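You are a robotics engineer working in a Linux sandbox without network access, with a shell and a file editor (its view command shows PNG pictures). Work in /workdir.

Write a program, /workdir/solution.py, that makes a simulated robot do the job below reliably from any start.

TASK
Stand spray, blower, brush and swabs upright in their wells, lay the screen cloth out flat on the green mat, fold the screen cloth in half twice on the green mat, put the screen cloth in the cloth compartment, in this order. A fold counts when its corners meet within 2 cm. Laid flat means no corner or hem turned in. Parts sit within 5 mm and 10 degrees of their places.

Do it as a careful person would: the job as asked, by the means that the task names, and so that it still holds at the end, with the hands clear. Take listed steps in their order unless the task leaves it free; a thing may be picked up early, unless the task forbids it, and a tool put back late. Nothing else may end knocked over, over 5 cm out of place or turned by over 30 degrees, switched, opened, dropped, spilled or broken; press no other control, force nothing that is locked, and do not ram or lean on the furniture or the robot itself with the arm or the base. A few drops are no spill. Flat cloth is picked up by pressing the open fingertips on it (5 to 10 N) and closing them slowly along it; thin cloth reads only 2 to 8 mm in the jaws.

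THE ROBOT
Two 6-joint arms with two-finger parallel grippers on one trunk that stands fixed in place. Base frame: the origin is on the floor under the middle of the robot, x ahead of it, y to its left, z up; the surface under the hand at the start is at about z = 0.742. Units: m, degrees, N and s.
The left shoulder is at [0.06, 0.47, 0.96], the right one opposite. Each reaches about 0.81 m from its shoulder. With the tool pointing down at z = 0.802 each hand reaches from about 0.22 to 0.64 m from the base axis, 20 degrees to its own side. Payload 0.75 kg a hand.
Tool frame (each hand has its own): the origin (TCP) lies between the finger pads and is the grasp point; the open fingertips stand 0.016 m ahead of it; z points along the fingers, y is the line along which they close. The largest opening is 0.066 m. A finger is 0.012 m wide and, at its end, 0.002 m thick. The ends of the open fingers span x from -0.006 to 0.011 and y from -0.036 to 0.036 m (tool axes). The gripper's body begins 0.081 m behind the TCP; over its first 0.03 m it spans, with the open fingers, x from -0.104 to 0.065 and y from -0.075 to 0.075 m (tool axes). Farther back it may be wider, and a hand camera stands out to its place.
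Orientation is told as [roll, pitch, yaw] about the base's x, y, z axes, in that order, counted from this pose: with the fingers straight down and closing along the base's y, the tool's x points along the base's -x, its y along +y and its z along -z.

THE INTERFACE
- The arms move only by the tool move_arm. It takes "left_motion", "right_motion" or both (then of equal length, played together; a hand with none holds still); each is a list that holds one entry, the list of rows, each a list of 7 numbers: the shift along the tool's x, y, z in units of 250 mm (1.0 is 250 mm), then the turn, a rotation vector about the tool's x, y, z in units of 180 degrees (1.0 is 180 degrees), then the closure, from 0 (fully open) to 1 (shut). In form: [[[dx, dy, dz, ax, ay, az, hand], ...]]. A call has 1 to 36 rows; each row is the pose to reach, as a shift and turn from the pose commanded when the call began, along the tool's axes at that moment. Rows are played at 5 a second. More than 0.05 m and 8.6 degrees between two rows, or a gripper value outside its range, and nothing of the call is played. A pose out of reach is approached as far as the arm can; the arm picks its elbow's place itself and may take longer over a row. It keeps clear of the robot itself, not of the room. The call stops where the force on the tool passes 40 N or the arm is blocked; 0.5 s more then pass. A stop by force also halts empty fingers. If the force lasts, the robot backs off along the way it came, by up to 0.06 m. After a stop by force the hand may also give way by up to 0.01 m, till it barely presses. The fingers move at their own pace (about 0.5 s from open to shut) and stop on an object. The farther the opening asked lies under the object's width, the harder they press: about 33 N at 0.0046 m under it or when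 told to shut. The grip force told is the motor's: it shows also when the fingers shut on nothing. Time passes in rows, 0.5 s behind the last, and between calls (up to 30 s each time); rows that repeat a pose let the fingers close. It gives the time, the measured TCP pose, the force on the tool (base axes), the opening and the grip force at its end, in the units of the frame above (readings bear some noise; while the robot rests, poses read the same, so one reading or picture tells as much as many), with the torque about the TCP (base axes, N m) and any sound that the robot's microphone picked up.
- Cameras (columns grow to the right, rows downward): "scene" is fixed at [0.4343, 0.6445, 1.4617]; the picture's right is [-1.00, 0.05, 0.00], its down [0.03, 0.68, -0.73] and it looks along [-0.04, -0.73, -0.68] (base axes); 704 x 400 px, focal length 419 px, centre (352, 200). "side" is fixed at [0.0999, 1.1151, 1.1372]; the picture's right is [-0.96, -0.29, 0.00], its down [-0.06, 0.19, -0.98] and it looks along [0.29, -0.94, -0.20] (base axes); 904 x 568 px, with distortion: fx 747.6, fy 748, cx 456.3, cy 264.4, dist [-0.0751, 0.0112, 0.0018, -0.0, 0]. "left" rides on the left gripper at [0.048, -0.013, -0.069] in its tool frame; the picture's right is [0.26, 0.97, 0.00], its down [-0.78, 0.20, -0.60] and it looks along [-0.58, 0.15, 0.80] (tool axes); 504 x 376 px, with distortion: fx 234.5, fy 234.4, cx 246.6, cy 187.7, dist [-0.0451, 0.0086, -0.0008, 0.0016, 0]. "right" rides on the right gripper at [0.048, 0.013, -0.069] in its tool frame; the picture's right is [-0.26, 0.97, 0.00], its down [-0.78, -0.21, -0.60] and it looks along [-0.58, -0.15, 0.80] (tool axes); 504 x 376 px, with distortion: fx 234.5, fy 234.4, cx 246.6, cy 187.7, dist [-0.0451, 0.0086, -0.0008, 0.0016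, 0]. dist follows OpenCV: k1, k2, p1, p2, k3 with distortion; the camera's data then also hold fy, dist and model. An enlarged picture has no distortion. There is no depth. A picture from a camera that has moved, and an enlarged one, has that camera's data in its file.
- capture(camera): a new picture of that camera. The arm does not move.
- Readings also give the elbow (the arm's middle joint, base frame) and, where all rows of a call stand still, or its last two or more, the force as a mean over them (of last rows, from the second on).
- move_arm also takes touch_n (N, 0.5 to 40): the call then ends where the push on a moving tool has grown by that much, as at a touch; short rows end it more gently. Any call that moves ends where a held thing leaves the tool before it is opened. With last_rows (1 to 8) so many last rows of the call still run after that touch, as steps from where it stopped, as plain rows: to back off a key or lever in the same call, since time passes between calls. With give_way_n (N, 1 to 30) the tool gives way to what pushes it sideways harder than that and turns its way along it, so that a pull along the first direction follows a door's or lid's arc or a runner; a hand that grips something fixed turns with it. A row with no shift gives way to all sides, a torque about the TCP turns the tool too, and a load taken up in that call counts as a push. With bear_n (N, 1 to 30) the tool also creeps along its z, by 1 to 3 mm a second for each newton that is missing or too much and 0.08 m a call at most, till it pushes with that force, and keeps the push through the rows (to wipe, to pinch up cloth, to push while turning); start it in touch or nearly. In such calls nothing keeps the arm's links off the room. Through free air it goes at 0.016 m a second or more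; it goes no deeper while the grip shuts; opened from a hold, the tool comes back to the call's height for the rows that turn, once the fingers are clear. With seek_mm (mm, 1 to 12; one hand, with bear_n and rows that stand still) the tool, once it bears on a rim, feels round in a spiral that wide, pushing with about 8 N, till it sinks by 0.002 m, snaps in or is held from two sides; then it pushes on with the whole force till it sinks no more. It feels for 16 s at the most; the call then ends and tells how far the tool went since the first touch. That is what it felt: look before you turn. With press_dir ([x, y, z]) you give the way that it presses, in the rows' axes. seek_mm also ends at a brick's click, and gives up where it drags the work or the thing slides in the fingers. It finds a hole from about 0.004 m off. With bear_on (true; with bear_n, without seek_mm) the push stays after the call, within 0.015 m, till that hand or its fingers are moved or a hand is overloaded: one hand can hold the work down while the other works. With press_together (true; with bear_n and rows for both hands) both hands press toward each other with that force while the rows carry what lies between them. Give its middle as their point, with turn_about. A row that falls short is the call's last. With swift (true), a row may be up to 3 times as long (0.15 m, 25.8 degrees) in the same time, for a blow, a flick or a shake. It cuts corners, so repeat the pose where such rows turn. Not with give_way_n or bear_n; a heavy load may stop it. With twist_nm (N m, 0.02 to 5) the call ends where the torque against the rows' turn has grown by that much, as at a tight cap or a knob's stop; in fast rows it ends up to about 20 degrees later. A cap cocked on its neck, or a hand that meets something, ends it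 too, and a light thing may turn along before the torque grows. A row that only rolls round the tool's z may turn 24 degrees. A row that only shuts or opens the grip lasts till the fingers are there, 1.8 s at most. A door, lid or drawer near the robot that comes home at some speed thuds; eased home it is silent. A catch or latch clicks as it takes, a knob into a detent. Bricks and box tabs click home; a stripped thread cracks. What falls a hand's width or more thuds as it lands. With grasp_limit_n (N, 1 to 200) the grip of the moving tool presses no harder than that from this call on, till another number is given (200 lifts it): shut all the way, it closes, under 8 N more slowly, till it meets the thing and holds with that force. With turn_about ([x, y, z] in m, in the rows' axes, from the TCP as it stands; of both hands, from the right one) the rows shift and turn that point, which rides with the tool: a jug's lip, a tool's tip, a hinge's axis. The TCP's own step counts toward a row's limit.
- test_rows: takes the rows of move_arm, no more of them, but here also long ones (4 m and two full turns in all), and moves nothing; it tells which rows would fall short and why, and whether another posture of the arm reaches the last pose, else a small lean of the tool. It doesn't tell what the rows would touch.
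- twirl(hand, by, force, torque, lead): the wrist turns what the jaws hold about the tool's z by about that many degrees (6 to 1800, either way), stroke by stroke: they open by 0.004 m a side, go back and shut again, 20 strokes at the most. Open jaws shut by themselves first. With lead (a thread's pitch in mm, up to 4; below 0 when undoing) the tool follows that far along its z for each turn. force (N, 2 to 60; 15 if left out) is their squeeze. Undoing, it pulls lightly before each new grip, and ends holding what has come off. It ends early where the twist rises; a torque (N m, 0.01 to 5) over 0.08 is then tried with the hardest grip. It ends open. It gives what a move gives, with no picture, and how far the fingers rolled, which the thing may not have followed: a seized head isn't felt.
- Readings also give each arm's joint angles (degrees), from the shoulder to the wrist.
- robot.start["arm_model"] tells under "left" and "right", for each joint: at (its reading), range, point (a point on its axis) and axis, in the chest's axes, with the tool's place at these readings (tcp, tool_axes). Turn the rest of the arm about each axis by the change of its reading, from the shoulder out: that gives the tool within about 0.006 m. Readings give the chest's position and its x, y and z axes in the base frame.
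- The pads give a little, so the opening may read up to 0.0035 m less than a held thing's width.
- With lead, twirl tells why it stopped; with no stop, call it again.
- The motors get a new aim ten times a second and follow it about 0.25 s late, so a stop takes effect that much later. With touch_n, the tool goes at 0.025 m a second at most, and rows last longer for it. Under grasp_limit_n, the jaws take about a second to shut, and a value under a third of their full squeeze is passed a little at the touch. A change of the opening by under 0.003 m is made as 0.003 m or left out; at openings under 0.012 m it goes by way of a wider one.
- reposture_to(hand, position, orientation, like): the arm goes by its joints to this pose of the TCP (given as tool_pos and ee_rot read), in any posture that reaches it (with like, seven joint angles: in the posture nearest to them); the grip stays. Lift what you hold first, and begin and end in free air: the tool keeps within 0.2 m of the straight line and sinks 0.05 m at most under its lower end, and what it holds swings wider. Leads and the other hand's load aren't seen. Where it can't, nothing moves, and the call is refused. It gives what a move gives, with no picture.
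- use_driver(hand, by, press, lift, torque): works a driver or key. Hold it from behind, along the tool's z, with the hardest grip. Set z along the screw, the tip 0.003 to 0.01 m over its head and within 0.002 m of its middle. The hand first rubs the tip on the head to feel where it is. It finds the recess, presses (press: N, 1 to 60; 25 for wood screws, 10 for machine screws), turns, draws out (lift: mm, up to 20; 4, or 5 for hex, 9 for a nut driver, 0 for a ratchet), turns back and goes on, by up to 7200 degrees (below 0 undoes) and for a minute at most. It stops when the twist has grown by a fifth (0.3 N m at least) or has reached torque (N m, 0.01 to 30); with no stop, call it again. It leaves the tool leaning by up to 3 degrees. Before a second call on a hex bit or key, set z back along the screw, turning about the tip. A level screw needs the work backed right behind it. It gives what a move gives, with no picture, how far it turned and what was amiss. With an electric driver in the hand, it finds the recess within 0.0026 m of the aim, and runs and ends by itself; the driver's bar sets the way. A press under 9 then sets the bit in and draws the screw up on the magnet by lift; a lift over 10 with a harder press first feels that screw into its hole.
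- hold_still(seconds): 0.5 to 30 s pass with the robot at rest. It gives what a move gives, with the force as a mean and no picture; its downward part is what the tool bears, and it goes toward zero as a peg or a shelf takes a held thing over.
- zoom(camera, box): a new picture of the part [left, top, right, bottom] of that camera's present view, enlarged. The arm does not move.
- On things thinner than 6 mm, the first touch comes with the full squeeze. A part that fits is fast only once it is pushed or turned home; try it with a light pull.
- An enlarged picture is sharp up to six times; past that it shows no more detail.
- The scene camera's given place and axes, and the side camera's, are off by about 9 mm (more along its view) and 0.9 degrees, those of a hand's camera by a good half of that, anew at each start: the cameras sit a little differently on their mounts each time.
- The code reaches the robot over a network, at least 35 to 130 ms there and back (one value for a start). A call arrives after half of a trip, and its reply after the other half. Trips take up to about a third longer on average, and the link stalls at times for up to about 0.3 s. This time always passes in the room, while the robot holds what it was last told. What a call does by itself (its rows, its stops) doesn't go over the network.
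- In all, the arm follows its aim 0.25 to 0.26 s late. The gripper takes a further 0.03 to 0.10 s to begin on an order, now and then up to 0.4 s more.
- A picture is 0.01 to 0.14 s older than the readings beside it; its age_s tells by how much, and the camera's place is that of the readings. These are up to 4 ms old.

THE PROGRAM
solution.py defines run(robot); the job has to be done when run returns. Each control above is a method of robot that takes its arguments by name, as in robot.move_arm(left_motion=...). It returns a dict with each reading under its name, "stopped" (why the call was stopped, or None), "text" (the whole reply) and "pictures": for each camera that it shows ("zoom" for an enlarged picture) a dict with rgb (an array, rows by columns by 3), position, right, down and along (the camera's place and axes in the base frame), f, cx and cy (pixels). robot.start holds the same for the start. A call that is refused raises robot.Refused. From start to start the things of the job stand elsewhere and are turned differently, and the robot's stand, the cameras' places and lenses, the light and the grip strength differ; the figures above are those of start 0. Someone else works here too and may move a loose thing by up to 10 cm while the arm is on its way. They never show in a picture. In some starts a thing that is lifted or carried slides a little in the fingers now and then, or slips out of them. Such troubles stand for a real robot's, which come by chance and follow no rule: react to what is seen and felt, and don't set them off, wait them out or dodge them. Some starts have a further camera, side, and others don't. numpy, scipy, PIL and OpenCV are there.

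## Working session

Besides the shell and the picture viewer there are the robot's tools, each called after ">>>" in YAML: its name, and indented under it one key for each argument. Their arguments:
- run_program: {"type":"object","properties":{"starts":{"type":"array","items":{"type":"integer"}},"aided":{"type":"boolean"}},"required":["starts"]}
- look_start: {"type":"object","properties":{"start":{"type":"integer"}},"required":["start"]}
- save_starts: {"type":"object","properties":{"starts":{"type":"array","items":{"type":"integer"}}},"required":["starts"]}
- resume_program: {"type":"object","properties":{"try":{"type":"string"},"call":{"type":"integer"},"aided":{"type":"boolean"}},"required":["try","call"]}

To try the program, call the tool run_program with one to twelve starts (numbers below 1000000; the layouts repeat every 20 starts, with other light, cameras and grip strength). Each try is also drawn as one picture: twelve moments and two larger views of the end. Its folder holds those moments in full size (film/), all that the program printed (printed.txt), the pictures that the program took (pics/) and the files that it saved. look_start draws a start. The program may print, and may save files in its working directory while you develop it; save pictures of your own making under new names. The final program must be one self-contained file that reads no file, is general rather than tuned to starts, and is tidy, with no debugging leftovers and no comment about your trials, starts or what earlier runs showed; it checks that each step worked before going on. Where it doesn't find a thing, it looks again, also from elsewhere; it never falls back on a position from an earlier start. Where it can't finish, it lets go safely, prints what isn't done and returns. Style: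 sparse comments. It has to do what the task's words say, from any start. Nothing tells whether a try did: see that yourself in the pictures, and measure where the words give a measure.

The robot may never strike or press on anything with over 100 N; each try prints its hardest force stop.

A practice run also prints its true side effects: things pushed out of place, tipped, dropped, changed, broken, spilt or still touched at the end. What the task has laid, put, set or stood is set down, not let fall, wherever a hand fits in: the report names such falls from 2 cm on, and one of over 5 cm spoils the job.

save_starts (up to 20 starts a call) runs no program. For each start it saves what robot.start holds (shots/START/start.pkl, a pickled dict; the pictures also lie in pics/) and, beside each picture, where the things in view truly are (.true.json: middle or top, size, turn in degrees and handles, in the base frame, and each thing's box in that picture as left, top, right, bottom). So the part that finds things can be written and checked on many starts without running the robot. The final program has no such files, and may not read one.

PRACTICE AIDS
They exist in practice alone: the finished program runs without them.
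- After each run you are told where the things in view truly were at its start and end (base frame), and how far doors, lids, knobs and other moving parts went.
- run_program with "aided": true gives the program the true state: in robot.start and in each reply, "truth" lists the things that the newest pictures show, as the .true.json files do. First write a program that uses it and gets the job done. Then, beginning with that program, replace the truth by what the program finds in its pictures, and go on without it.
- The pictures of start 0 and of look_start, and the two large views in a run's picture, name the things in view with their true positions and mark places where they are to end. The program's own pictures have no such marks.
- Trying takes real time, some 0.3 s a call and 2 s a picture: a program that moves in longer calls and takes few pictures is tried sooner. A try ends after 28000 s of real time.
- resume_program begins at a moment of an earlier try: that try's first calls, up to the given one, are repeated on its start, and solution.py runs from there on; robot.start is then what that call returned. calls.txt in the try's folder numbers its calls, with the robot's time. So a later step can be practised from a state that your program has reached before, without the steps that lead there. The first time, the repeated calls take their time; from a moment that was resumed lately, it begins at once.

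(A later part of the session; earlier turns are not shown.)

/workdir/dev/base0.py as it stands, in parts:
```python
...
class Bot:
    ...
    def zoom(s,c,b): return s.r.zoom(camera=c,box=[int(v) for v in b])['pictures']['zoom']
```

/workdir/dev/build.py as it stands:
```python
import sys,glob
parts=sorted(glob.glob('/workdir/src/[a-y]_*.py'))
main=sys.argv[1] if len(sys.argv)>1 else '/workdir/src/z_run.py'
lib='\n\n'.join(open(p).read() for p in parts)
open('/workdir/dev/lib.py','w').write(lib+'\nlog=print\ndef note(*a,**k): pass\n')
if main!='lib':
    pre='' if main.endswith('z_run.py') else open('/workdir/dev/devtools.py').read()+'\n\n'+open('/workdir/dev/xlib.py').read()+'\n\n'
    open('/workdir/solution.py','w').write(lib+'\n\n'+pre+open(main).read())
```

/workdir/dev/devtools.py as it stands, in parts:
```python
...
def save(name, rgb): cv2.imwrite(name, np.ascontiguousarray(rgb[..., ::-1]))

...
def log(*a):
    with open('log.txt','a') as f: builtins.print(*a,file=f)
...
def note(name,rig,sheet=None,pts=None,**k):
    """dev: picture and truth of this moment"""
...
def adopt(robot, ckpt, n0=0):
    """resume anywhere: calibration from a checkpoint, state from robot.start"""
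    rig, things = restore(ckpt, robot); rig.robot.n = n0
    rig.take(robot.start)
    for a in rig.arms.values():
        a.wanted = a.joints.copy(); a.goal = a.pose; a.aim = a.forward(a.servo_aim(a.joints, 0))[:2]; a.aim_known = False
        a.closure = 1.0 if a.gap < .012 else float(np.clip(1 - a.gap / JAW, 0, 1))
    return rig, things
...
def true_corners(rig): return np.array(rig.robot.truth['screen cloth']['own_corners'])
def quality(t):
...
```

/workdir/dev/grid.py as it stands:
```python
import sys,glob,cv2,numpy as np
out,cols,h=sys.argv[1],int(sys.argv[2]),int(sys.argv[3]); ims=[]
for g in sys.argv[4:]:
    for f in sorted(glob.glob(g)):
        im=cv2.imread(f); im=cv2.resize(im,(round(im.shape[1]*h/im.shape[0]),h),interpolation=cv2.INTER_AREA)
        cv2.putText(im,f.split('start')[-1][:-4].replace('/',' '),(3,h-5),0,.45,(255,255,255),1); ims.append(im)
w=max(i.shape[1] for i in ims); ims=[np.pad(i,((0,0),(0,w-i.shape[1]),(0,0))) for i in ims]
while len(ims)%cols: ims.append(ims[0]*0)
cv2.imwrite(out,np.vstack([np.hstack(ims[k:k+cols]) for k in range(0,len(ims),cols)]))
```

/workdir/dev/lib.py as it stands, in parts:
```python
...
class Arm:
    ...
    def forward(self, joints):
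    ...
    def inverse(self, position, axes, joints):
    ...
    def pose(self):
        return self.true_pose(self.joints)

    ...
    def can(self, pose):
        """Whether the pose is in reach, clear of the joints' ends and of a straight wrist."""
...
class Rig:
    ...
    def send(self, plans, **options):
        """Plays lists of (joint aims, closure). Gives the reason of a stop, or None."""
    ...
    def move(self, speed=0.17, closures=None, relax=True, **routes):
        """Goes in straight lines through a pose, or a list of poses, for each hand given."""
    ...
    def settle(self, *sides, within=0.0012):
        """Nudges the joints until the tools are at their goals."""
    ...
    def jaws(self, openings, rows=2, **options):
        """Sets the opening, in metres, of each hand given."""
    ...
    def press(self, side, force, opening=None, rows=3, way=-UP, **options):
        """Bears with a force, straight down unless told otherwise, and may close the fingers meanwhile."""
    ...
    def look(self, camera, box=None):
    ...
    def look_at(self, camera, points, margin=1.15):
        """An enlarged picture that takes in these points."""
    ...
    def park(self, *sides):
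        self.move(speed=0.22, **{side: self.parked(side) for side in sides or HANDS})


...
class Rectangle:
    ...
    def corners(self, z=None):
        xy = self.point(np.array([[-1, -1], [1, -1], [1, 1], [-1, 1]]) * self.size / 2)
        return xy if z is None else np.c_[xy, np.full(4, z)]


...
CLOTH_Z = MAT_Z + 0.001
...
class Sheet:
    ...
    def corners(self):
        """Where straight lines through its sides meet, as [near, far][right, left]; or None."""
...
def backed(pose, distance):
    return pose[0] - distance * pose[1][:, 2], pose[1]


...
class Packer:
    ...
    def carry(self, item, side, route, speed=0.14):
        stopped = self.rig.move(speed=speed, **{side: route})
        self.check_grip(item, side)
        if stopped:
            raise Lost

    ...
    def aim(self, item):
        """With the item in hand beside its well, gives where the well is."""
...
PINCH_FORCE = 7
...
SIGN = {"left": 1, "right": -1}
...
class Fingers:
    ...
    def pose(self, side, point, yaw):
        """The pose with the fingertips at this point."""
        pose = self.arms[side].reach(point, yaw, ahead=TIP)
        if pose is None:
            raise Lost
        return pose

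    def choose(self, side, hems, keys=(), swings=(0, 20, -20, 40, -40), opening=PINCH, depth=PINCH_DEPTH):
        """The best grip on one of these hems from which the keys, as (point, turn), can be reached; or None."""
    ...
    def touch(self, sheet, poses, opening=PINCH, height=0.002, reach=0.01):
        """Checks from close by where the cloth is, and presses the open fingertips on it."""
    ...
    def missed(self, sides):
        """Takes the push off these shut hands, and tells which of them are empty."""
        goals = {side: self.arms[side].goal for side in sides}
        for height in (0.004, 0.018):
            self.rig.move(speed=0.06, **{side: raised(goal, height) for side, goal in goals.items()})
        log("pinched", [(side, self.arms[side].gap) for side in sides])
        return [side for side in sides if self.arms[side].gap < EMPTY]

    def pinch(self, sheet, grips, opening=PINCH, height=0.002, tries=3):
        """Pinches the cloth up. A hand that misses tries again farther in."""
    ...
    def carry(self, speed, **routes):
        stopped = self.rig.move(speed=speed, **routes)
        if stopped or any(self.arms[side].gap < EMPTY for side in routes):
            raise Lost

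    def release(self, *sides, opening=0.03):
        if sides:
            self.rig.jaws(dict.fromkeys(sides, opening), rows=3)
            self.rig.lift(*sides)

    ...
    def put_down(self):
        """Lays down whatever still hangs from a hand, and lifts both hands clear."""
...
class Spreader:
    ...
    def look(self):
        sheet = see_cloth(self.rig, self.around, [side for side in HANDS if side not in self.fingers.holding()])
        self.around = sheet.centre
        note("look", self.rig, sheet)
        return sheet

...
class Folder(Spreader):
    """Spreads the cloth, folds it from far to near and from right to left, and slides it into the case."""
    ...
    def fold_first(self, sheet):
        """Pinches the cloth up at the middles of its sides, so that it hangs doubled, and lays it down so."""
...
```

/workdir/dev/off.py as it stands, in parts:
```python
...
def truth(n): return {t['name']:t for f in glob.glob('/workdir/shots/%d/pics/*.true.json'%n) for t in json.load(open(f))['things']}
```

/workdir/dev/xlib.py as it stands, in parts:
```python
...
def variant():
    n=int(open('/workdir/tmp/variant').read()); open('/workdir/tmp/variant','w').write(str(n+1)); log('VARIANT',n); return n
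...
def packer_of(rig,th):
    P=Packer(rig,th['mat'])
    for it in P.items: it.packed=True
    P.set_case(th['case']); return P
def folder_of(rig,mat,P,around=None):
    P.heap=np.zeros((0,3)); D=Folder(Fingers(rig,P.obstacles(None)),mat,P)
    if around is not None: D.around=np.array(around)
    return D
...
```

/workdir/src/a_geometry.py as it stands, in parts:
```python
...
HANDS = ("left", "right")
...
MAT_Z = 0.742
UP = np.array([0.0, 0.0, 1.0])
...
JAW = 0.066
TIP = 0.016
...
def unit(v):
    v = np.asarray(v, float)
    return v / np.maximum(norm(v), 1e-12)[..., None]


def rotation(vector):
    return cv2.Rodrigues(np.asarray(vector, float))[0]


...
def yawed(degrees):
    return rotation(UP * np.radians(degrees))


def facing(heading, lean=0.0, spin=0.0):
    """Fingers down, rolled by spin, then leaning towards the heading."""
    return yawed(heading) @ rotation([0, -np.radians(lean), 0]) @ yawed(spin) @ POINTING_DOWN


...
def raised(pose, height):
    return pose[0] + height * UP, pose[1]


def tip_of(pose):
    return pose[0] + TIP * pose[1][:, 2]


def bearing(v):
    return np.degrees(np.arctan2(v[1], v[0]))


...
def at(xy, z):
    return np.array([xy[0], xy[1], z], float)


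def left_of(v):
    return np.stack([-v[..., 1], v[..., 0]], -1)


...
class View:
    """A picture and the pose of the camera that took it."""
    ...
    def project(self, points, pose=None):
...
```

View /workdir/tmp/m1.png

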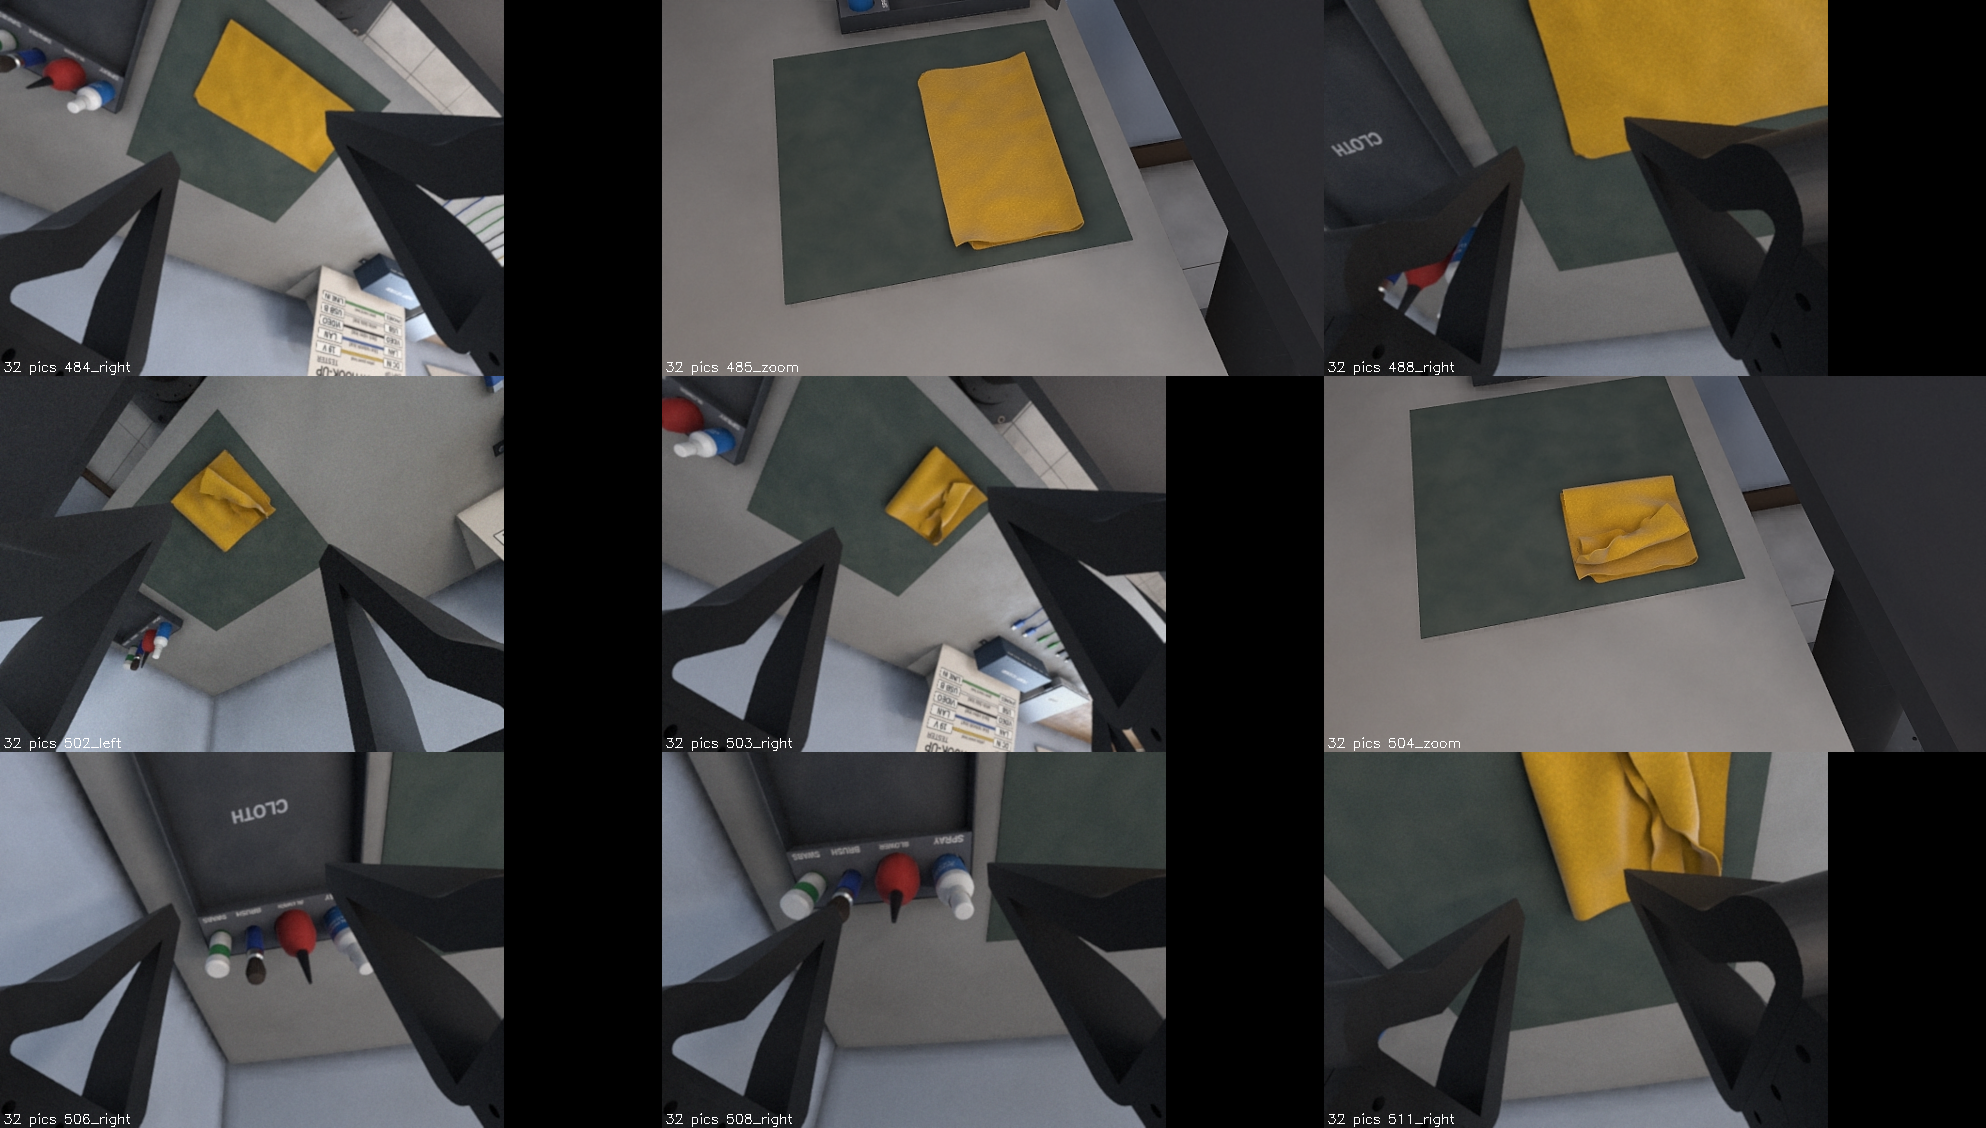

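```bash
cd /workdir && cat dev/x11.py dev/x12.py dev/x13.py dev/x14.py; for d in runs/02[0-9]* runs/01[5-9]*; do echo "== $d: $(grep -hE '^(shut|scoop|VARIANT)' $d/log.txt 2>/dev/null | cut -c1-40 | tr '\n' ';' | cut -c1-300)"; done
```

```text
def run(robot):
  try:
    rig,th=restore('/workdir/runs/019_start17/half.ckpt',robot); mat=th['mat']; L,R=rig.arms['left'],rig.arms['right']
    opening,inner,force,dx=[(.04,.047,7,.012),(.05,.04,10,.012),(.05,.058,10,.012)][variant()]
    rig.park('left')
    a=np.array([.517+dx,-.254]); b=np.array([.507+dx,.042]); way=unit(b-a)
    start=a+way*(inner-opening/2)
    pose=any_level(R,start,bearing(way))
    pinch2(rig,{'right':pose},opening,force); forces(rig,'pinched')
    yaw=R.yaw(pose); end=b-way*max(inner-opening/2,.02)
    r=[R.reach(at(start+(end-start)*k,MAT_Z+z),yaw,ahead=TIP) for k,z in ((.1,.04),(.42,.115),(.58,.115),(.93,.04),(1,.022))]
    box=np.array([[x,y,z] for x in (.42,.62) for y in (-.27,.06) for z in (.74,.88)])
    carry(rig,speed=.1,right=r[:3]); note('mid',rig,pts=box)
    carry(rig,speed=.1,right=r[3:]); forces(rig,'over'); note('over',rig,pts=box)
    rig.jaws({'right':.04},3); rig.lift('right')
    sheet=see_cloth(rig,mat.point([.04,.07]),['right'],distance=.35); note('quarter',rig,sheet); checkpoint('quarter',rig,mat=mat)
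  except Exception: log(traceback.format_exc())
def run(robot):
  try:
    rig,th=restore('/workdir/runs/019_start17/half.ckpt',robot); mat=th['mat']; L,R=rig.arms['left'],rig.arms['right']
    opening,out,shift,tilt,force=[(.06,.004,0,0,7),(.05,.006,.023,0,7),(.05,.006,.023,4,7)][variant()]
    way=np.array([0,1.]); edge=np.array([.558,-.256])
    start=edge+way*(opening/2-out)
    pose=any_level(R,start,90); t=tip_of(pose); ax=rotation([np.radians(tilt),0,0])@pose[1]; pose=(t-TIP*ax[:,2],ax)
    rig.park('left')
    c=np.array([.56,-.235,.75])
    peek(rig,'p0s','scene',c,.03)
    touch(rig,'right',pose,opening,force); peek(rig,'p1','right',c,.035); peek(rig,'p1s','scene',c,.03)
    scoop(rig,'right',way,shift,force); peek(rig,'p2','right',c,.035);peek(rig,'p2s','scene',c,.03)
    rig.move(speed=.08,right=raised(R.goal,.05)); peek(rig,'p3s','scene',c+[0,0,.02],.05)
  except Exception: log(traceback.format_exc())
def run(robot):
  try:
    rig,th=restore('/workdir/runs/019_start17/half.ckpt',robot); mat=th['mat']; L,R=rig.arms['left'],rig.arms['right']
    opening,dx,tilt=[(.05,0.0,3),(.038,.005,3),(.044,.022,3)][variant()]; out=.006; force=7
    rig.park('left')
    a=np.array([.515+dx,-.254]); b=np.array([.507+dx,.040]); way=unit(b-a)
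    start=a+way*(opening/2-out)
    pose=any_level(R,start,bearing(way)); t=tip_of(pose); ax=rotation([np.radians(tilt),0,0])@pose[1]; pose=(t-TIP*ax[:,2],ax)
    touch(rig,'right',pose,opening,force); scoop(rig,'right',way,opening/2,force)
    start=tip_of(R.pose)[:2]; depth=(start-a)@way; log('depth',depth)
    yaw=R.yaw(pose); end=b-way*depth
    r=[R.reach(at(start+(end-start)*k,MAT_Z+z),yaw,ahead=TIP) for k,z in ((.1,.04),(.42,.11),(.58,.11),(.93,.045),(1,.025))]
    box=np.array([[x,y,z] for x in (.42,.62) for y in (-.27,.06) for z in (.74,.88)])
    carry(rig,speed=.1,right=r[:3]); note('mid',rig,pts=box)
    carry(rig,speed=.1,right=r[3:]); forces(rig,'over'); note('over',rig,pts=box)
    rig.jaws({'right':.045},3); rig.lift('right')
    sheet=see_cloth(rig,mat.point([.04,.07]),['right'],distance=.35); note('quarter',rig,sheet); checkpoint('quarter',rig,mat=mat)
    rig.park('right'); note('end',rig,pts=np.array([[x,y,.75] for x in (.42,.62) for y in (-.13,.06)]))
  except Exception: log(traceback.format_exc())
def run(robot):
  try:
    rig,th=restore('/workdir/runs/028_start17/quarter.ckpt',robot); mat=th['mat']; L,R=rig.arms['left'],rig.arms['right']
    v=variant()
    sheet=see_cloth(rig,mat.point([.04,.07]),['right'],distance=.35); c=sheet.box.corners(); a=(c[0]+c[1])/2; way=unit(c[3]-c[0]); log(c)
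    yaw=scoop_at(rig,'right',a,way,.05); s=tip_of(R.pose); depth=(s[:2]-a)@way; log(depth)
    P=lambda x,y,z:R.reach(np.array([x,y,z]),yaw,ahead=TIP)
    ye=-.455-.076+depth
    box=np.array([[x,y,z] for x in (.29,.49) for y in (-.56,-.33) for z in (.74,.88)])
    if v==0:
        carry(rig,speed=.1,right=[P(s[0],s[1],.79),P(s[0],s[1]+.04,.87),P(s[0],s[1]+.04,.93)]); note('up',rig)
        carry(rig,speed=.12,right=[P(.386,-.395,.93),P(.386,-.395,.885)]); note('hung',rig,pts=box)
        carry(rig,speed=.08,right=[P(.386,-.42,.85),P(.386,ye+.015,.79),P(.386,ye,.77)]); note('laid',rig,pts=box)
    else:
        carry(rig,speed=.1,right=[P(s[0],s[1],.78),P(.386,-.2,.82),P(.386,-.33,.83)]); note('up',rig)
        carry(rig,speed=.08,right=[P(.386,-.44,.83)]); note('hung',rig,pts=box)
        carry(rig,speed=.08,right=[P(.386,ye,.80),P(.386,ye,.77)]); note('laid',rig,pts=box)
    rig.jaws({'right':.04},3); rig.lift('right')
    rig.move(right=rig.vantage('right',np.array([.386,-.455,.744]),.3)); save('n09_hand.png',rig.look('right').rgb); note('end',rig,pts=box)
  except Exception: log(traceback.format_exc())
== runs/020_start17: VARIANT 0;shut right 0.0069;
== runs/021_start17: VARIANT 1;shut right 0.0089;
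== runs/022_start17: VARIANT 2;shut right 0.0084;
== runs/023_start17: VARIANT 0;
== runs/024_start17: VARIANT 0;scoop None 0.0076 [ 0.559 -0.226  0.744];
== runs/025_start17: VARIANT 1;scoop None 0.0078 [ 0.562 -0.222  0.744];
== runs/026_start17: VARIANT 2;scoop None 0.0066 [ 0.561 -0.221  0.743];
== runs/027_start17: VARIANT 0;scoop None 0.0037 [ 0.516 -0.219  0.743];
== runs/028_start17: VARIANT 1;scoop None 0.0065 [ 0.522 -0.229  0.743];
== runs/029_start17: VARIANT 2;scoop None 0.0079 [ 0.539 -0.223  0.743];
== runs/015_start1: 
== runs/016_start1: shut right 0.0022;
== runs/017_start1: 
== runs/018_start17: shut left 0.0079;shut right 0.0085;shut left 0.0083;shut right 0.0076;shut left 0.007;shut right 0.0084;
== runs/019_start17: shut left 0.0016;shut right 0.0075;shut right 0.0025;
```

```bash
cd /workdir
cat > dev/x25.py <<'E'
def shot(rig, name, c, r=.11, h=.16):
    save(name + '.png', rig.look_at('scene', at(c, .742) + np.array(list(itertools.product((-r, r), (-r, r), (0, h)))), 1.0).rgb)
def run(robot):
  try:
    rig, th = adopt(robot, '/workdir/runs/039_start32/items.ckpt', 323); mat = th['mat']; P = packer_of(rig, th)
    D = folder_of(rig, mat, P, (.44, -.1)); F = D.fingers
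    D.fold_first(D.look()); F.put_down(); strip = D.look(); rig.park('left')
    a, b = strip.corners().mean(0); way = unit(b - a); c = (a + b) / 2; op = .06
    g = F.choose('right', [(0, c, way)], (), (0,), op, op / 2); F.pinch(None, {'right': g}, op, tries=1); shot(rig, 's1', c, .08, .05)
    yaw = rig.arms['right'].yaw(g.pose); ell = .147 - op / 2
    F.carry(.1, right=F.pose('right', at(c, MAT_Z + .07), yaw)); shot(rig, 's2', c)
    F.carry(.1, right=F.pose('right', at(c, MAT_Z + ell + .03), yaw)); shot(rig, 's3', c); note('hung', rig)
    F.carry(.12, right=[F.pose('right', at(c + way * y, MAT_Z + h), yaw) for y, h in ((.1, ell + .02), (.05, ell - .005), (.07 - ell, .04), (.03 - ell, .014))]); shot(rig, 's4', c, .11, .05)
    F.release('right'); D.look(); shot(rig, 's5', c, .11, .05)
  except Exception: log(traceback.format_exc())
E
python3 dev/build.py dev/x25.py
```

```text
(no output)
```

>>> resume_program:
  try: "039_start32"
  call: 323
  aided: true

```text
start 32: the program ran to its end; ended at 654 s after 61 calls; force stops 0; side effects: none; picture: runs/046_start32/film.png
truly, at the start (base frame, m): spray bottle middle [0.671, 0.18, 0.799], turned -5.0 degrees; air blower middle [0.531, 0.235, 0.802], turned -98.0 degrees; dust brush middle [0.54, 0.17, 0.795], turned -102.0 degrees; swab tube middle [0.41, 0.357, 0.784], turned 119.0 degrees; screen cloth middle [0.33, 0.152, 0.759], its own corners [[0.305, 0.256, 0.741], [0.335, 0.163, 0.741], [0.421, 0.034, 0.743], [0.272, 0.184, 0.772]], 20% lying open; green mat top [0.46, -0.12, 0.742], turned 90.0 degrees; cloth compartment top [0.386, -0.455, 0.744], turned -90.0 degrees; kit case middle [0.42, -0.455, 0.754], turned -90.0 degrees; network lead middle [0.376, 0.45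, 0.743]
truly, at the end (base frame, m): spray bottle middle [0.522, -0.381, 0.803], turned -52.0 degrees; air blower middle [0.521, -0.436, 0.806], turned -113.0 degrees; dust brush middle [0.522, -0.489, 0.799], turned -126.0 degrees; swab tube middle [0.52, -0.532, 0.788], turned 78.0 degrees; screen cloth middle [0.389, -0.13, 0.748], its own corners [[0.461, -0.058, 0.747], [0.452, -0.071, 0.743], [0.447, -0.047, 0.743], [0.444, -0.044, 0.748]], 28% lying open; green mat top [0.46, -0.12, 0.742], turned 90.0 degrees; cloth compartment top [0.386, -0.455, 0.744], turned -90.0 degrees
```

```bash
cd /workdir && python3 dev/cl.py runs/046_start32; grep hung runs/046_start32/log.txt; python3 dev/grid.py tmp/m1.png 3 280 'runs/046_start32/s?.png' runs/046_start32/n0[35]_look.png
```

```text
== runs/046_start32

n01_look c329 1.0 FLAT sides [-2, -1, -2, 0] z [2, 1, 1, 1] top 8 (a1.009, [0.302, 0.303]) | s0.89 | s0.92 | P0.0022,0.0022 | span 0.273 
n03_look c358 0.53 STRIP [3, 4, 2]=5 [-6, -4, 0]=7 (a0.506, [0.148, 0.301]) | P0.0029 
n05_look c383 0.28 PACKET max 28 [[10, -3, 5], [1, -16, 1], [-4, 8, 1], [-7, 11, 6]] top 26 (a0.262, [0.152, 0.162])
n02_hung c 347 t 604.2 w 72 [[0.462, 0.048, 0.766], [0.455, -0.243, 0.757], [0.453, -0.248, 0.758], [0.46, 0.043, 0.765]] 0.07  [0.0022, 0.0022] 
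n04_hung c 374 t 641.0 w 147 [[0.456, -0.064, 0.771], [0.456, -0.097, 0.769], [0.454, -0.098, 0.752], [0.446, -0.076, 0.754]] 0.08 PACKET max 39 [[3, 20, 29], [3, -13, 27], [1, -14, 10], [-7, 8, 12]] top 172 [0.0659, 0.0029] 
```

View /workdir/tmp/m1.png

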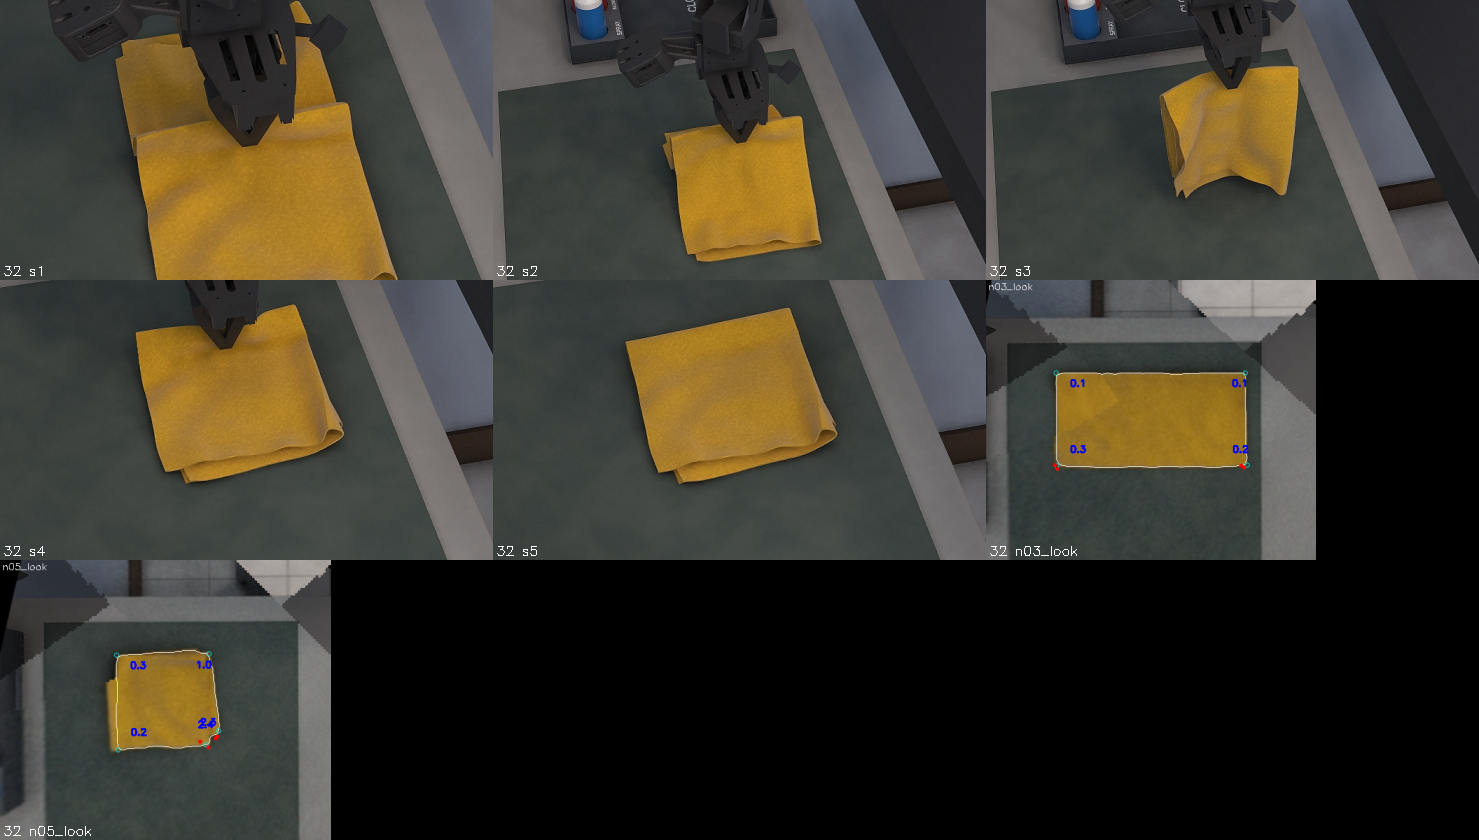

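```bash
cd /workdir
sed -n '355,368p' runs/046_start32/calls.txt | cut -c1-120; cat > dev/x26.py <<'E'
def shot(rig, name, c, r=.11, h=.16):
    save(name + '.png', rig.look_at('scene', at(c, .742) + np.array(list(itertools.product((-r, r), (-r, r), (0, h)))), 1.0).rgb)
def run(robot):
  try:
    rig, th = adopt(robot, '/workdir/runs/039_start32/items.ckpt', 358); mat = th['mat']; P = packer_of(rig, th)
    D = folder_of(rig, mat, P, (.39, -.1)); F = D.fingers; arm = rig.arms['right']
    op, dx, force, rows = [(.05, -.035, 7, 6), (.06, 0, 7, 24), (.04, 0, 3, 10), (.05, 0, 14, 10)][variant()]
    strip = D.look(); rig.park('left'); c0 = true_corners(rig)
    a, b = strip.corners().mean(0); way = unit(b - a); c = (a + b) / 2 + [dx, 0]
    g = F.choose('right', [(0, c, way)], (), (0,), op, op / 2)
    globals()['PINCH_FORCE'] = force
    F.touch(None, {'right': g.pose}, op)
    for r in (rows, 2, 2):
        if not rig.press('right', force, 0.0, rows=r): break
    shot(rig, 's1', c, .08, .05); log('moved', ((true_corners(rig) - c0) * 1000).round().tolist()); F.missed(['right'])
    yaw = arm.yaw(g.pose); ell = .147 - op / 2
    F.carry(.1, right=F.pose('right', at(c, MAT_Z + ell + .03), yaw)); shot(rig, 's3', c); log('hang', quality(rig.robot.truth['screen cloth']))
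    F.carry(.12, right=[F.pose('right', at(c + way * y, MAT_Z + h), yaw) for y, h in ((.1, ell + .02), (.05, ell - .005), (.07 - ell, .04), (.03 - ell, .014))])
    F.release('right'); shot(rig, 's5', c, .11, .05); log('end', quality(rig.robot.truth['screen cloth']))
  except Exception: log(traceback.format_exc())
E
echo 0 > tmp/variant; python3 dev/build.py dev/x26.py
```

```text
355 617.6 s move_arm
356 617.7 s capture
357 617.8 s capture
358 617.8 s zoom
359 621.6 s move_arm
360 624.4 s move_arm
361 626.4 s move_arm
362 627.8 s move_arm
363 628.8 s move_arm
364 630.0 s move_arm
365 633.1 s move_arm
366 634.5 s move_arm
367 636.1 s move_arm
368 636.2 s zoom
```

>>> resume_program:
  try: "046_start32"
  call: 355
  aided: true

```text
start 32: the program ran to its end; ended at 648 s after 22 calls; force stops 0; side effects: none; picture: runs/047_start32/film.png
truly, at the start (base frame, m): spray bottle middle [0.671, 0.18, 0.799], turned -5.0 degrees; air blower middle [0.531, 0.235, 0.802], turned -98.0 degrees; dust brush middle [0.54, 0.17, 0.795], turned -102.0 degrees; swab tube middle [0.41, 0.357, 0.784], turned 119.0 degrees; screen cloth middle [0.33, 0.152, 0.759], its own corners [[0.305, 0.256, 0.741], [0.335, 0.163, 0.741], [0.421, 0.034, 0.743], [0.272, 0.184, 0.772]], 20% lying open; green mat top [0.46, -0.12, 0.742], turned 90.0 degrees; cloth compartment top [0.386, -0.455, 0.744], turned -90.0 degrees; kit case middle [0.42, -0.455, 0.754], turned -90.0 degrees; network lead middle [0.376, 0.45, 0.743]
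truly, at the end (base frame, m): spray bottle middle [0.522, -0.381, 0.803], turned -52.0 degrees; air blower middle [0.521, -0.436, 0.806], turned -113.0 degrees; dust brush middle [0.522, -0.489, 0.799], turned -126.0 degrees; swab tube middle [0.52, -0.532, 0.788], turned 78.0 degrees; screen cloth middle [0.361, -0.108, 0.757], its own corners [[0.413, -0.03, 0.743], [0.39, -0.099, 0.743], [0.359, -0.124, 0.746], [0.38, -0.031, 0.745]], 26% lying open; green mat top [0.46, -0.12, 0.742], turned 90.0 degrees; cloth compartment top [0.386, -0.455, 0.744], turned -90.0 degrees; network lead middle [0.376, 0.45, 0.743]; kit case middle [0.42, -0.455, 0.754], turned -90.0 degrees
```

```bash
cd /workdir; cut -c1-200 runs/047_start32/log.txt | grep -v n01
```

```text
VARIANT 0
moved [[-9.0, -5.0, 0.0], [-10.0, 7.0, 2.0], [-7.0, 2.0, 3.0], [-5.0, 0.0, 1.0]]
pinched [('right', 0.0018)]
hang 
end 
```

>>> resume_program:
  try: "046_start32"
  call: 355
  aided: true

```text
start 32: the program ran to its end; ended at 652 s after 22 calls; force stops 0; side effects: none; picture: runs/048_start32/film.png
truly, at the start (base frame, m): spray bottle middle [0.671, 0.18, 0.799], turned -5.0 degrees; air blower middle [0.531, 0.235, 0.802], turned -98.0 degrees; dust brush middle [0.54, 0.17, 0.795], turned -102.0 degrees; swab tube middle [0.41, 0.357, 0.784], turned 119.0 degrees; screen cloth middle [0.33, 0.152, 0.759], its own corners [[0.305, 0.256, 0.741], [0.335, 0.163, 0.741], [0.421, 0.034, 0.743], [0.272, 0.184, 0.772]], 20% lying open; green mat top [0.46, -0.12, 0.742], turned 90.0 degrees; cloth compartment top [0.386, -0.455, 0.744], turned -90.0 degrees; kit case middle [0.42, -0.455, 0.754], turned -90.0 degrees; network lead middle [0.376, 0.45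, 0.743]
truly, at the end (base frame, m): spray bottle middle [0.522, -0.381, 0.803], turned -52.0 degrees; air blower middle [0.521, -0.436, 0.806], turned -113.0 degrees; dust brush middle [0.522, -0.489, 0.799], turned -126.0 degrees; swab tube middle [0.52, -0.532, 0.788], turned 78.0 degrees; screen cloth middle [0.398, -0.1, 0.758], its own corners [[0.443, -0.038, 0.766], [0.456, -0.071, 0.754], [0.436, -0.146, 0.749], [0.421, 0.009, 0.746]], 25% lying open; green mat top [0.46, -0.12, 0.742], turned 90.0 degrees; cloth compartment top [0.386, -0.455, 0.744], turned -90.0 degrees; network lead middle [0.376, 0.45, 0.743]; kit case middle [0.42, -0.455, 0.754], turned -90.0 degrees; network plug middle [0.512, 0.479, 0.747], turned -90.0 degrees
```

>>> resume_program:
  try: "046_start32"
  call: 355
  aided: true

```text
start 32: the program ran to its end; ended at 648 s after 22 calls; force stops 0; side effects: none; picture: runs/049_start32/film.png
truly, at the start (base frame, m): spray bottle middle [0.671, 0.18, 0.799], turned -5.0 degrees; air blower middle [0.531, 0.235, 0.802], turned -98.0 degrees; dust brush middle [0.54, 0.17, 0.795], turned -102.0 degrees; swab tube middle [0.41, 0.357, 0.784], turned 119.0 degrees; screen cloth middle [0.33, 0.152, 0.759], its own corners [[0.305, 0.256, 0.741], [0.335, 0.163, 0.741], [0.421, 0.034, 0.743], [0.272, 0.184, 0.772]], 20% lying open; green mat top [0.46, -0.12, 0.742], turned 90.0 degrees; cloth compartment top [0.386, -0.455, 0.744], turned -90.0 degrees; kit case middle [0.42, -0.455, 0.754], turned -90.0 degrees; network lead middle [0.376, 0.45, 0.743]
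truly, at the end (base frame, m): spray bottle middle [0.522, -0.381, 0.803], turned -52.0 degrees; air blower middle [0.521, -0.436, 0.806], turned -113.0 degrees; dust brush middle [0.522, -0.489, 0.799], turned -126.0 degrees; swab tube middle [0.52, -0.532, 0.788], turned 78.0 degrees; screen cloth middle [0.389, -0.106, 0.76], its own corners [[0.456, -0.057, 0.752], [0.43, -0.086, 0.745], [0.334, -0.157, 0.754], [0.365, 0.016, 0.746]], 24% lying open; green mat top [0.46, -0.12, 0.742], turned 90.0 degrees; cloth compartment top [0.386, -0.455, 0.744], turned -90.0 degrees; network lead middle [0.376, 0.45, 0.743]; kit case middle [0.42, -0.455, 0.754], turned -90.0 degrees; network plug middle [0.512, 0.479, 0.747], turned -90.0 degrees
```

>>> resume_program:
  try: "046_start32"
  call: 355
  aided: true

```text
start 32: the program ran to its end; ended at 653 s after 22 calls; force stops 0; side effects: none; picture: runs/050_start32/film.png
truly, at the start (base frame, m): spray bottle middle [0.671, 0.18, 0.799], turned -5.0 degrees; air blower middle [0.531, 0.235, 0.802], turned -98.0 degrees; dust brush middle [0.54, 0.17, 0.795], turned -102.0 degrees; swab tube middle [0.41, 0.357, 0.784], turned 119.0 degrees; screen cloth middle [0.33, 0.152, 0.759], its own corners [[0.305, 0.256, 0.741], [0.335, 0.163, 0.741], [0.421, 0.034, 0.743], [0.272, 0.184, 0.772]], 20% lying open; green mat top [0.46, -0.12, 0.742], turned 90.0 degrees; cloth compartment top [0.386, -0.455, 0.744], turned -90.0 degrees; kit case middle [0.42, -0.455, 0.754], turned -90.0 degrees; network lead middle [0.376, 0.45, 0.743]
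truly, at the end (base frame, m): spray bottle middle [0.522, -0.381, 0.803], turned -52.0 degrees; air blower middle [0.521, -0.436, 0.806], turned -113.0 degrees; dust brush middle [0.522, -0.489, 0.799], turned -126.0 degrees; swab tube middle [0.52, -0.532, 0.788], turned 78.0 degrees; screen cloth middle [0.369, -0.122, 0.752], its own corners [[0.433, -0.038, 0.743], [0.4, -0.051, 0.75], [0.387, -0.044, 0.743], [0.401, -0.029, 0.748]], 28% lying open; green mat top [0.46, -0.12, 0.742], turned 90.0 degrees; cloth compartment top [0.386, -0.455, 0.744], turned -90.0 degrees; network lead middle [0.376, 0.45, 0.743]; kit case middle [0.42, -0.455, 0.754], turned -90.0 degrees; network plug middle [0.512, 0.479, 0.747], turned -90.0 degrees
```

```bash
cd /workdir; cat runs/04[89]_start32/log.txt runs/050_start32/log.txt | cut -c1-200 | grep -v n01;  python3 dev/grid.py tmp/m1.png 3 240 'runs/04[789]_start32/s?.png' 'runs/050_start32/s?.png'
```

```text
VARIANT 1
moved [[-1.0, -14.0, 0.0], [-1.0, 28.0, 0.0], [-2.0, 17.0, 4.0], [-1.0, -13.0, 0.0]]
pinched [('right', 0.0077)]
hang 
end 
VARIANT 2
moved [[6.0, -17.0, -1.0], [-2.0, 16.0, 0.0], [-2.0, 2.0, 4.0], [-1.0, -1.0, 1.0]]
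pinched [('right', 0.0021)]
hang 
end 
VARIANT 3
moved [[1.0, -15.0, 1.0], [-13.0, 19.0, 2.0], [-12.0, 9.0, 4.0], [-11.0, -1.0, 0.0]]
pinched [('right', 0.0026)]
hang 
end PACKET max 46 [[28, 3, 1], [-5, -10, 8], [-18, -3, 1], [-4, 12, 6]] top 49
```

View /workdir/tmp/m1.png

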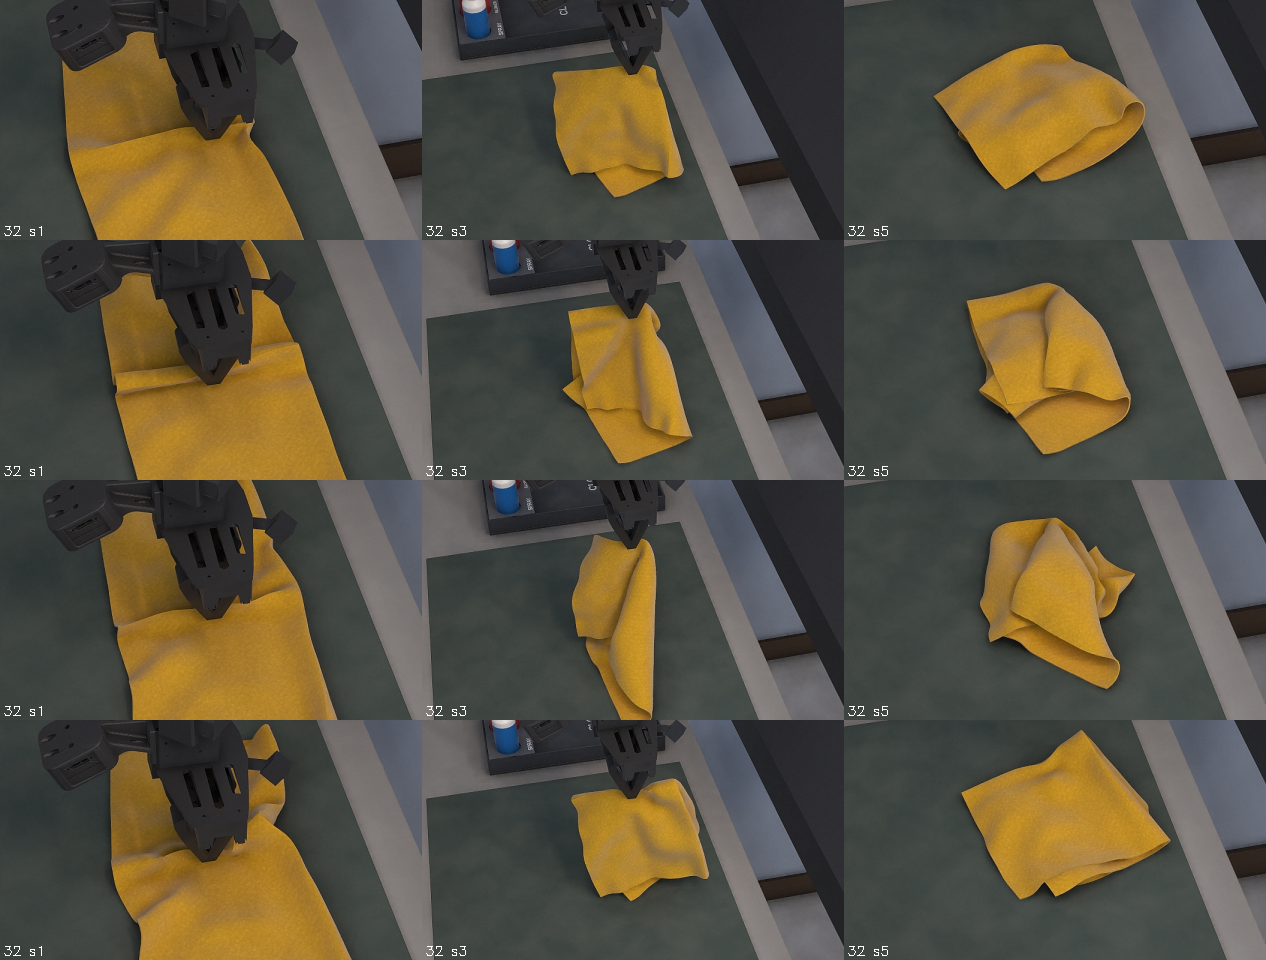

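```bash
cd /workdir
cat > dev/x27.py <<'E'
def shot(rig, name, c, r=.11, h=.16):
    save(name + '.png', rig.look_at('scene', at(c, .742) + np.array(list(itertools.product((-r, r), (-r, r), (0, h)))), 1.0).rgb)
    if 'side' in rig.robot.start['pictures']:
        v = View(rig.robot.start['pictures']['side']); p = v.project(at(c, .742 + h / 2)); save(name + 's.png', rig.robot.zoom(camera='side', box=[int(a) for a in np.r_[p - [113, 71], p + [113, 71]]])['pictures']['zoom']['rgb'])
    log(name, (true_corners(rig) * 1000).round().tolist(), quality(rig.robot.truth['screen cloth']), [a.gap for a in rig.arms.values()])
def sweep(F, side, way, opening):
    arm = F.arms[side]; position, axes = arm.aim
    plan = [(arm.inverse(position + at(way, 0) * opening / 2 * part, axes, arm.wanted), arm.closure + (1 - arm.closure) * part) for part in np.arange(1, 7) / 6]
    if F.rig.send({side: plan}, bear_n=PINCH_FORCE, press_dir=(-UP @ axes).tolist()): F.rig.press(side, PINCH_FORCE, 0.0, rows=2)
    arm.aim = (at(arm.aim[0], arm.forward(arm.joints)[0][2]), arm.aim[1]); arm.goal, arm.wanted, arm.aim_known = arm.pose, arm.joints, False
def P_(tip, axes): return (np.asarray(tip) - TIP * axes[:, 2], axes)
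def run(robot):
  try:
    rig, th = adopt(robot, '/workdir/runs/039_start32/items.ckpt', 355); mat = th['mat']; P = packer_of(rig, th)
    D = folder_of(rig, mat, P, (.39, -.1)); F = D.fingers; arms = rig.arms
    strip = D.look(); a, b = strip.corners()[0]; along = unit(b - a); way = -left_of(along); m = (a + b) / 2; op, q = .034, .08
    base = {s: facing(-90 * SIGN[s], 24) for s in HANDS}
    poses = {s: P_(at(m + SIGN[s] * q * along + way * (op / 2 - .006), CLOTH_Z + .002), yawed(bearing(way)) @ base[s]) for s in HANDS}
    log('can', [arms[s].can(poses[s]) for s in HANDS])
    rig.move(speed=.22, closures=dict.fromkeys(HANDS, 1 - op / JAW), **{s: backed(poses[s], .12) for s in HANDS})
    rig.move(speed=.14, **{s: raised(poses[s], .022) for s in HANDS}); rig.settle(*HANDS)
    rig.move(speed=.06, relax=False, **{s: raised(poses[s], .002) for s in HANDS})
    for s in HANDS: rig.press(s, 7, bear_on=True)
    for s in HANDS: sweep(F, s, way, op)
    shot(rig, 's1', m, .12, .05); F.missed(HANDS)
    M = np.array([.47, -.05]); H = .16
    def book(theta, centre=M):
        r = {}
        for s, g in SIGN.items():
            turn = theta * 90 / 75
            r[s] = P_(at(centre + q * np.array([-np.sin(np.radians(theta)), g * np.cos(np.radians(theta))]), MAT_Z + H),
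                      rotation([-g * np.radians(35) * theta / 75, 0, 0]) @ yawed(g * turn) @ base[s])
        return r
    def go(steps, speed=.1):
        log('can', [[int(arms[s].can(p[s])) for p in steps] for s in HANDS]); F.carry(speed, **{s: [p[s] for p in steps] for s in HANDS})
    go([book(0, M - [.06, 0])]); shot(rig, 's2', M - [.06, 0], .15)
    go([book(t, M - [.06 * (1 - t / 75), 0]) for t in (15, 30, 45)]); shot(rig, 's3', M - [.06, 0], .15)
    go([book(t, M - [.06 * (1 - t / 75), 0]) for t in (60, 75)]); shot(rig, 's4', M - [.06, 0], .15)
    end = book(75); x = tip_of(end['left'])[0]; ell = .132
    def lay(y, h, phi):
        d = .041 * np.array([0, np.cos(np.radians(phi)), np.sin(np.radians(phi))]); r = np.array([x, y, MAT_Z + h])
        return dict(right=P_(r, end['right'][1]), left=P_(r + d, end['left'][1]))
    y0 = -.07
    go([lay(y0, ell + .005, 0), lay(y0 - .04, ell - .025, 15), lay(y0 - ell + .02, .04, 60), lay(y0 - ell - .01, .012, 80)]); shot(rig, 's5', [x, y0 - .07], .12, .08)
    rig.jaws({'right': .02}, rows=3); rig.move(speed=.1, right=[backed(arms['right'].goal, .05), raised(backed(arms['right'].goal, .12), .05)])
    F.carry(.06, left=P_([x, y0 - ell - .01, MAT_Z + .018], end['left'][1])); shot(rig, 's6', [x, y0 - .07], .12, .08)
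    rig.jaws({'left': .02}, rows=3); rig.move(speed=.1, left=[raised(arms['left'].goal, .05), raised(backed(arms['left'].goal, .1), .08)]); shot(rig, 's7', [x, y0 - .07], .12, .04)
  except Exception: log(traceback.format_exc())
E
python3 dev/build.py dev/x27.py
```

```text
(no output)
```

>>> resume_program:
  try: "046_start32"
  call: 355
  aided: true

```text
start 32: the program ran to its end; ended at 656 s after 33 calls; force stops 1, the hardest at 40 N; side effects: care cloth is still touched; picture: runs/051_start32/film.png
truly, at the start (base frame, m): spray bottle middle [0.671, 0.18, 0.799], turned -5.0 degrees; air blower middle [0.531, 0.235, 0.802], turned -98.0 degrees; dust brush middle [0.54, 0.17, 0.795], turned -102.0 degrees; swab tube middle [0.41, 0.357, 0.784], turned 119.0 degrees; screen cloth middle [0.33, 0.152, 0.759], its own corners [[0.305, 0.256, 0.741], [0.335, 0.163, 0.741], [0.421, 0.034, 0.743], [0.272, 0.184, 0.772]], 20% lying open; green mat top [0.46, -0.12, 0.742], turned 90.0 degrees; cloth compartment top [0.386, -0.455, 0.744], turned -90.0 degrees; kit case middle [0.42, -0.455, 0.754], turned -90.0 degrees; network lead middle [0.376, 0.45, 0.743]
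truly, at the end (base frame, m): spray bottle middle [0.522, -0.381, 0.803], turned -52.0 degrees; air blower middle [0.521, -0.436, 0.806], turned -113.0 degrees; dust brush middle [0.522, -0.489, 0.799], turned -126.0 degrees; swab tube middle [0.52, -0.532, 0.788], turned 78.0 degrees; screen cloth middle [0.392, -0.155, 0.76], its own corners [[0.323, -0.108, 0.753], [0.332, -0.081, 0.744], [0.313, -0.089, 0.743], [0.321, -0.118, 0.751]], 23% lying open; green mat top [0.46, -0.12, 0.742], turned 90.0 degrees; cloth compartment top [0.386, -0.455, 0.744], turned -90.0 degrees; kit case middle [0.42, -0.455, 0.754], turned -90.0 degrees
```

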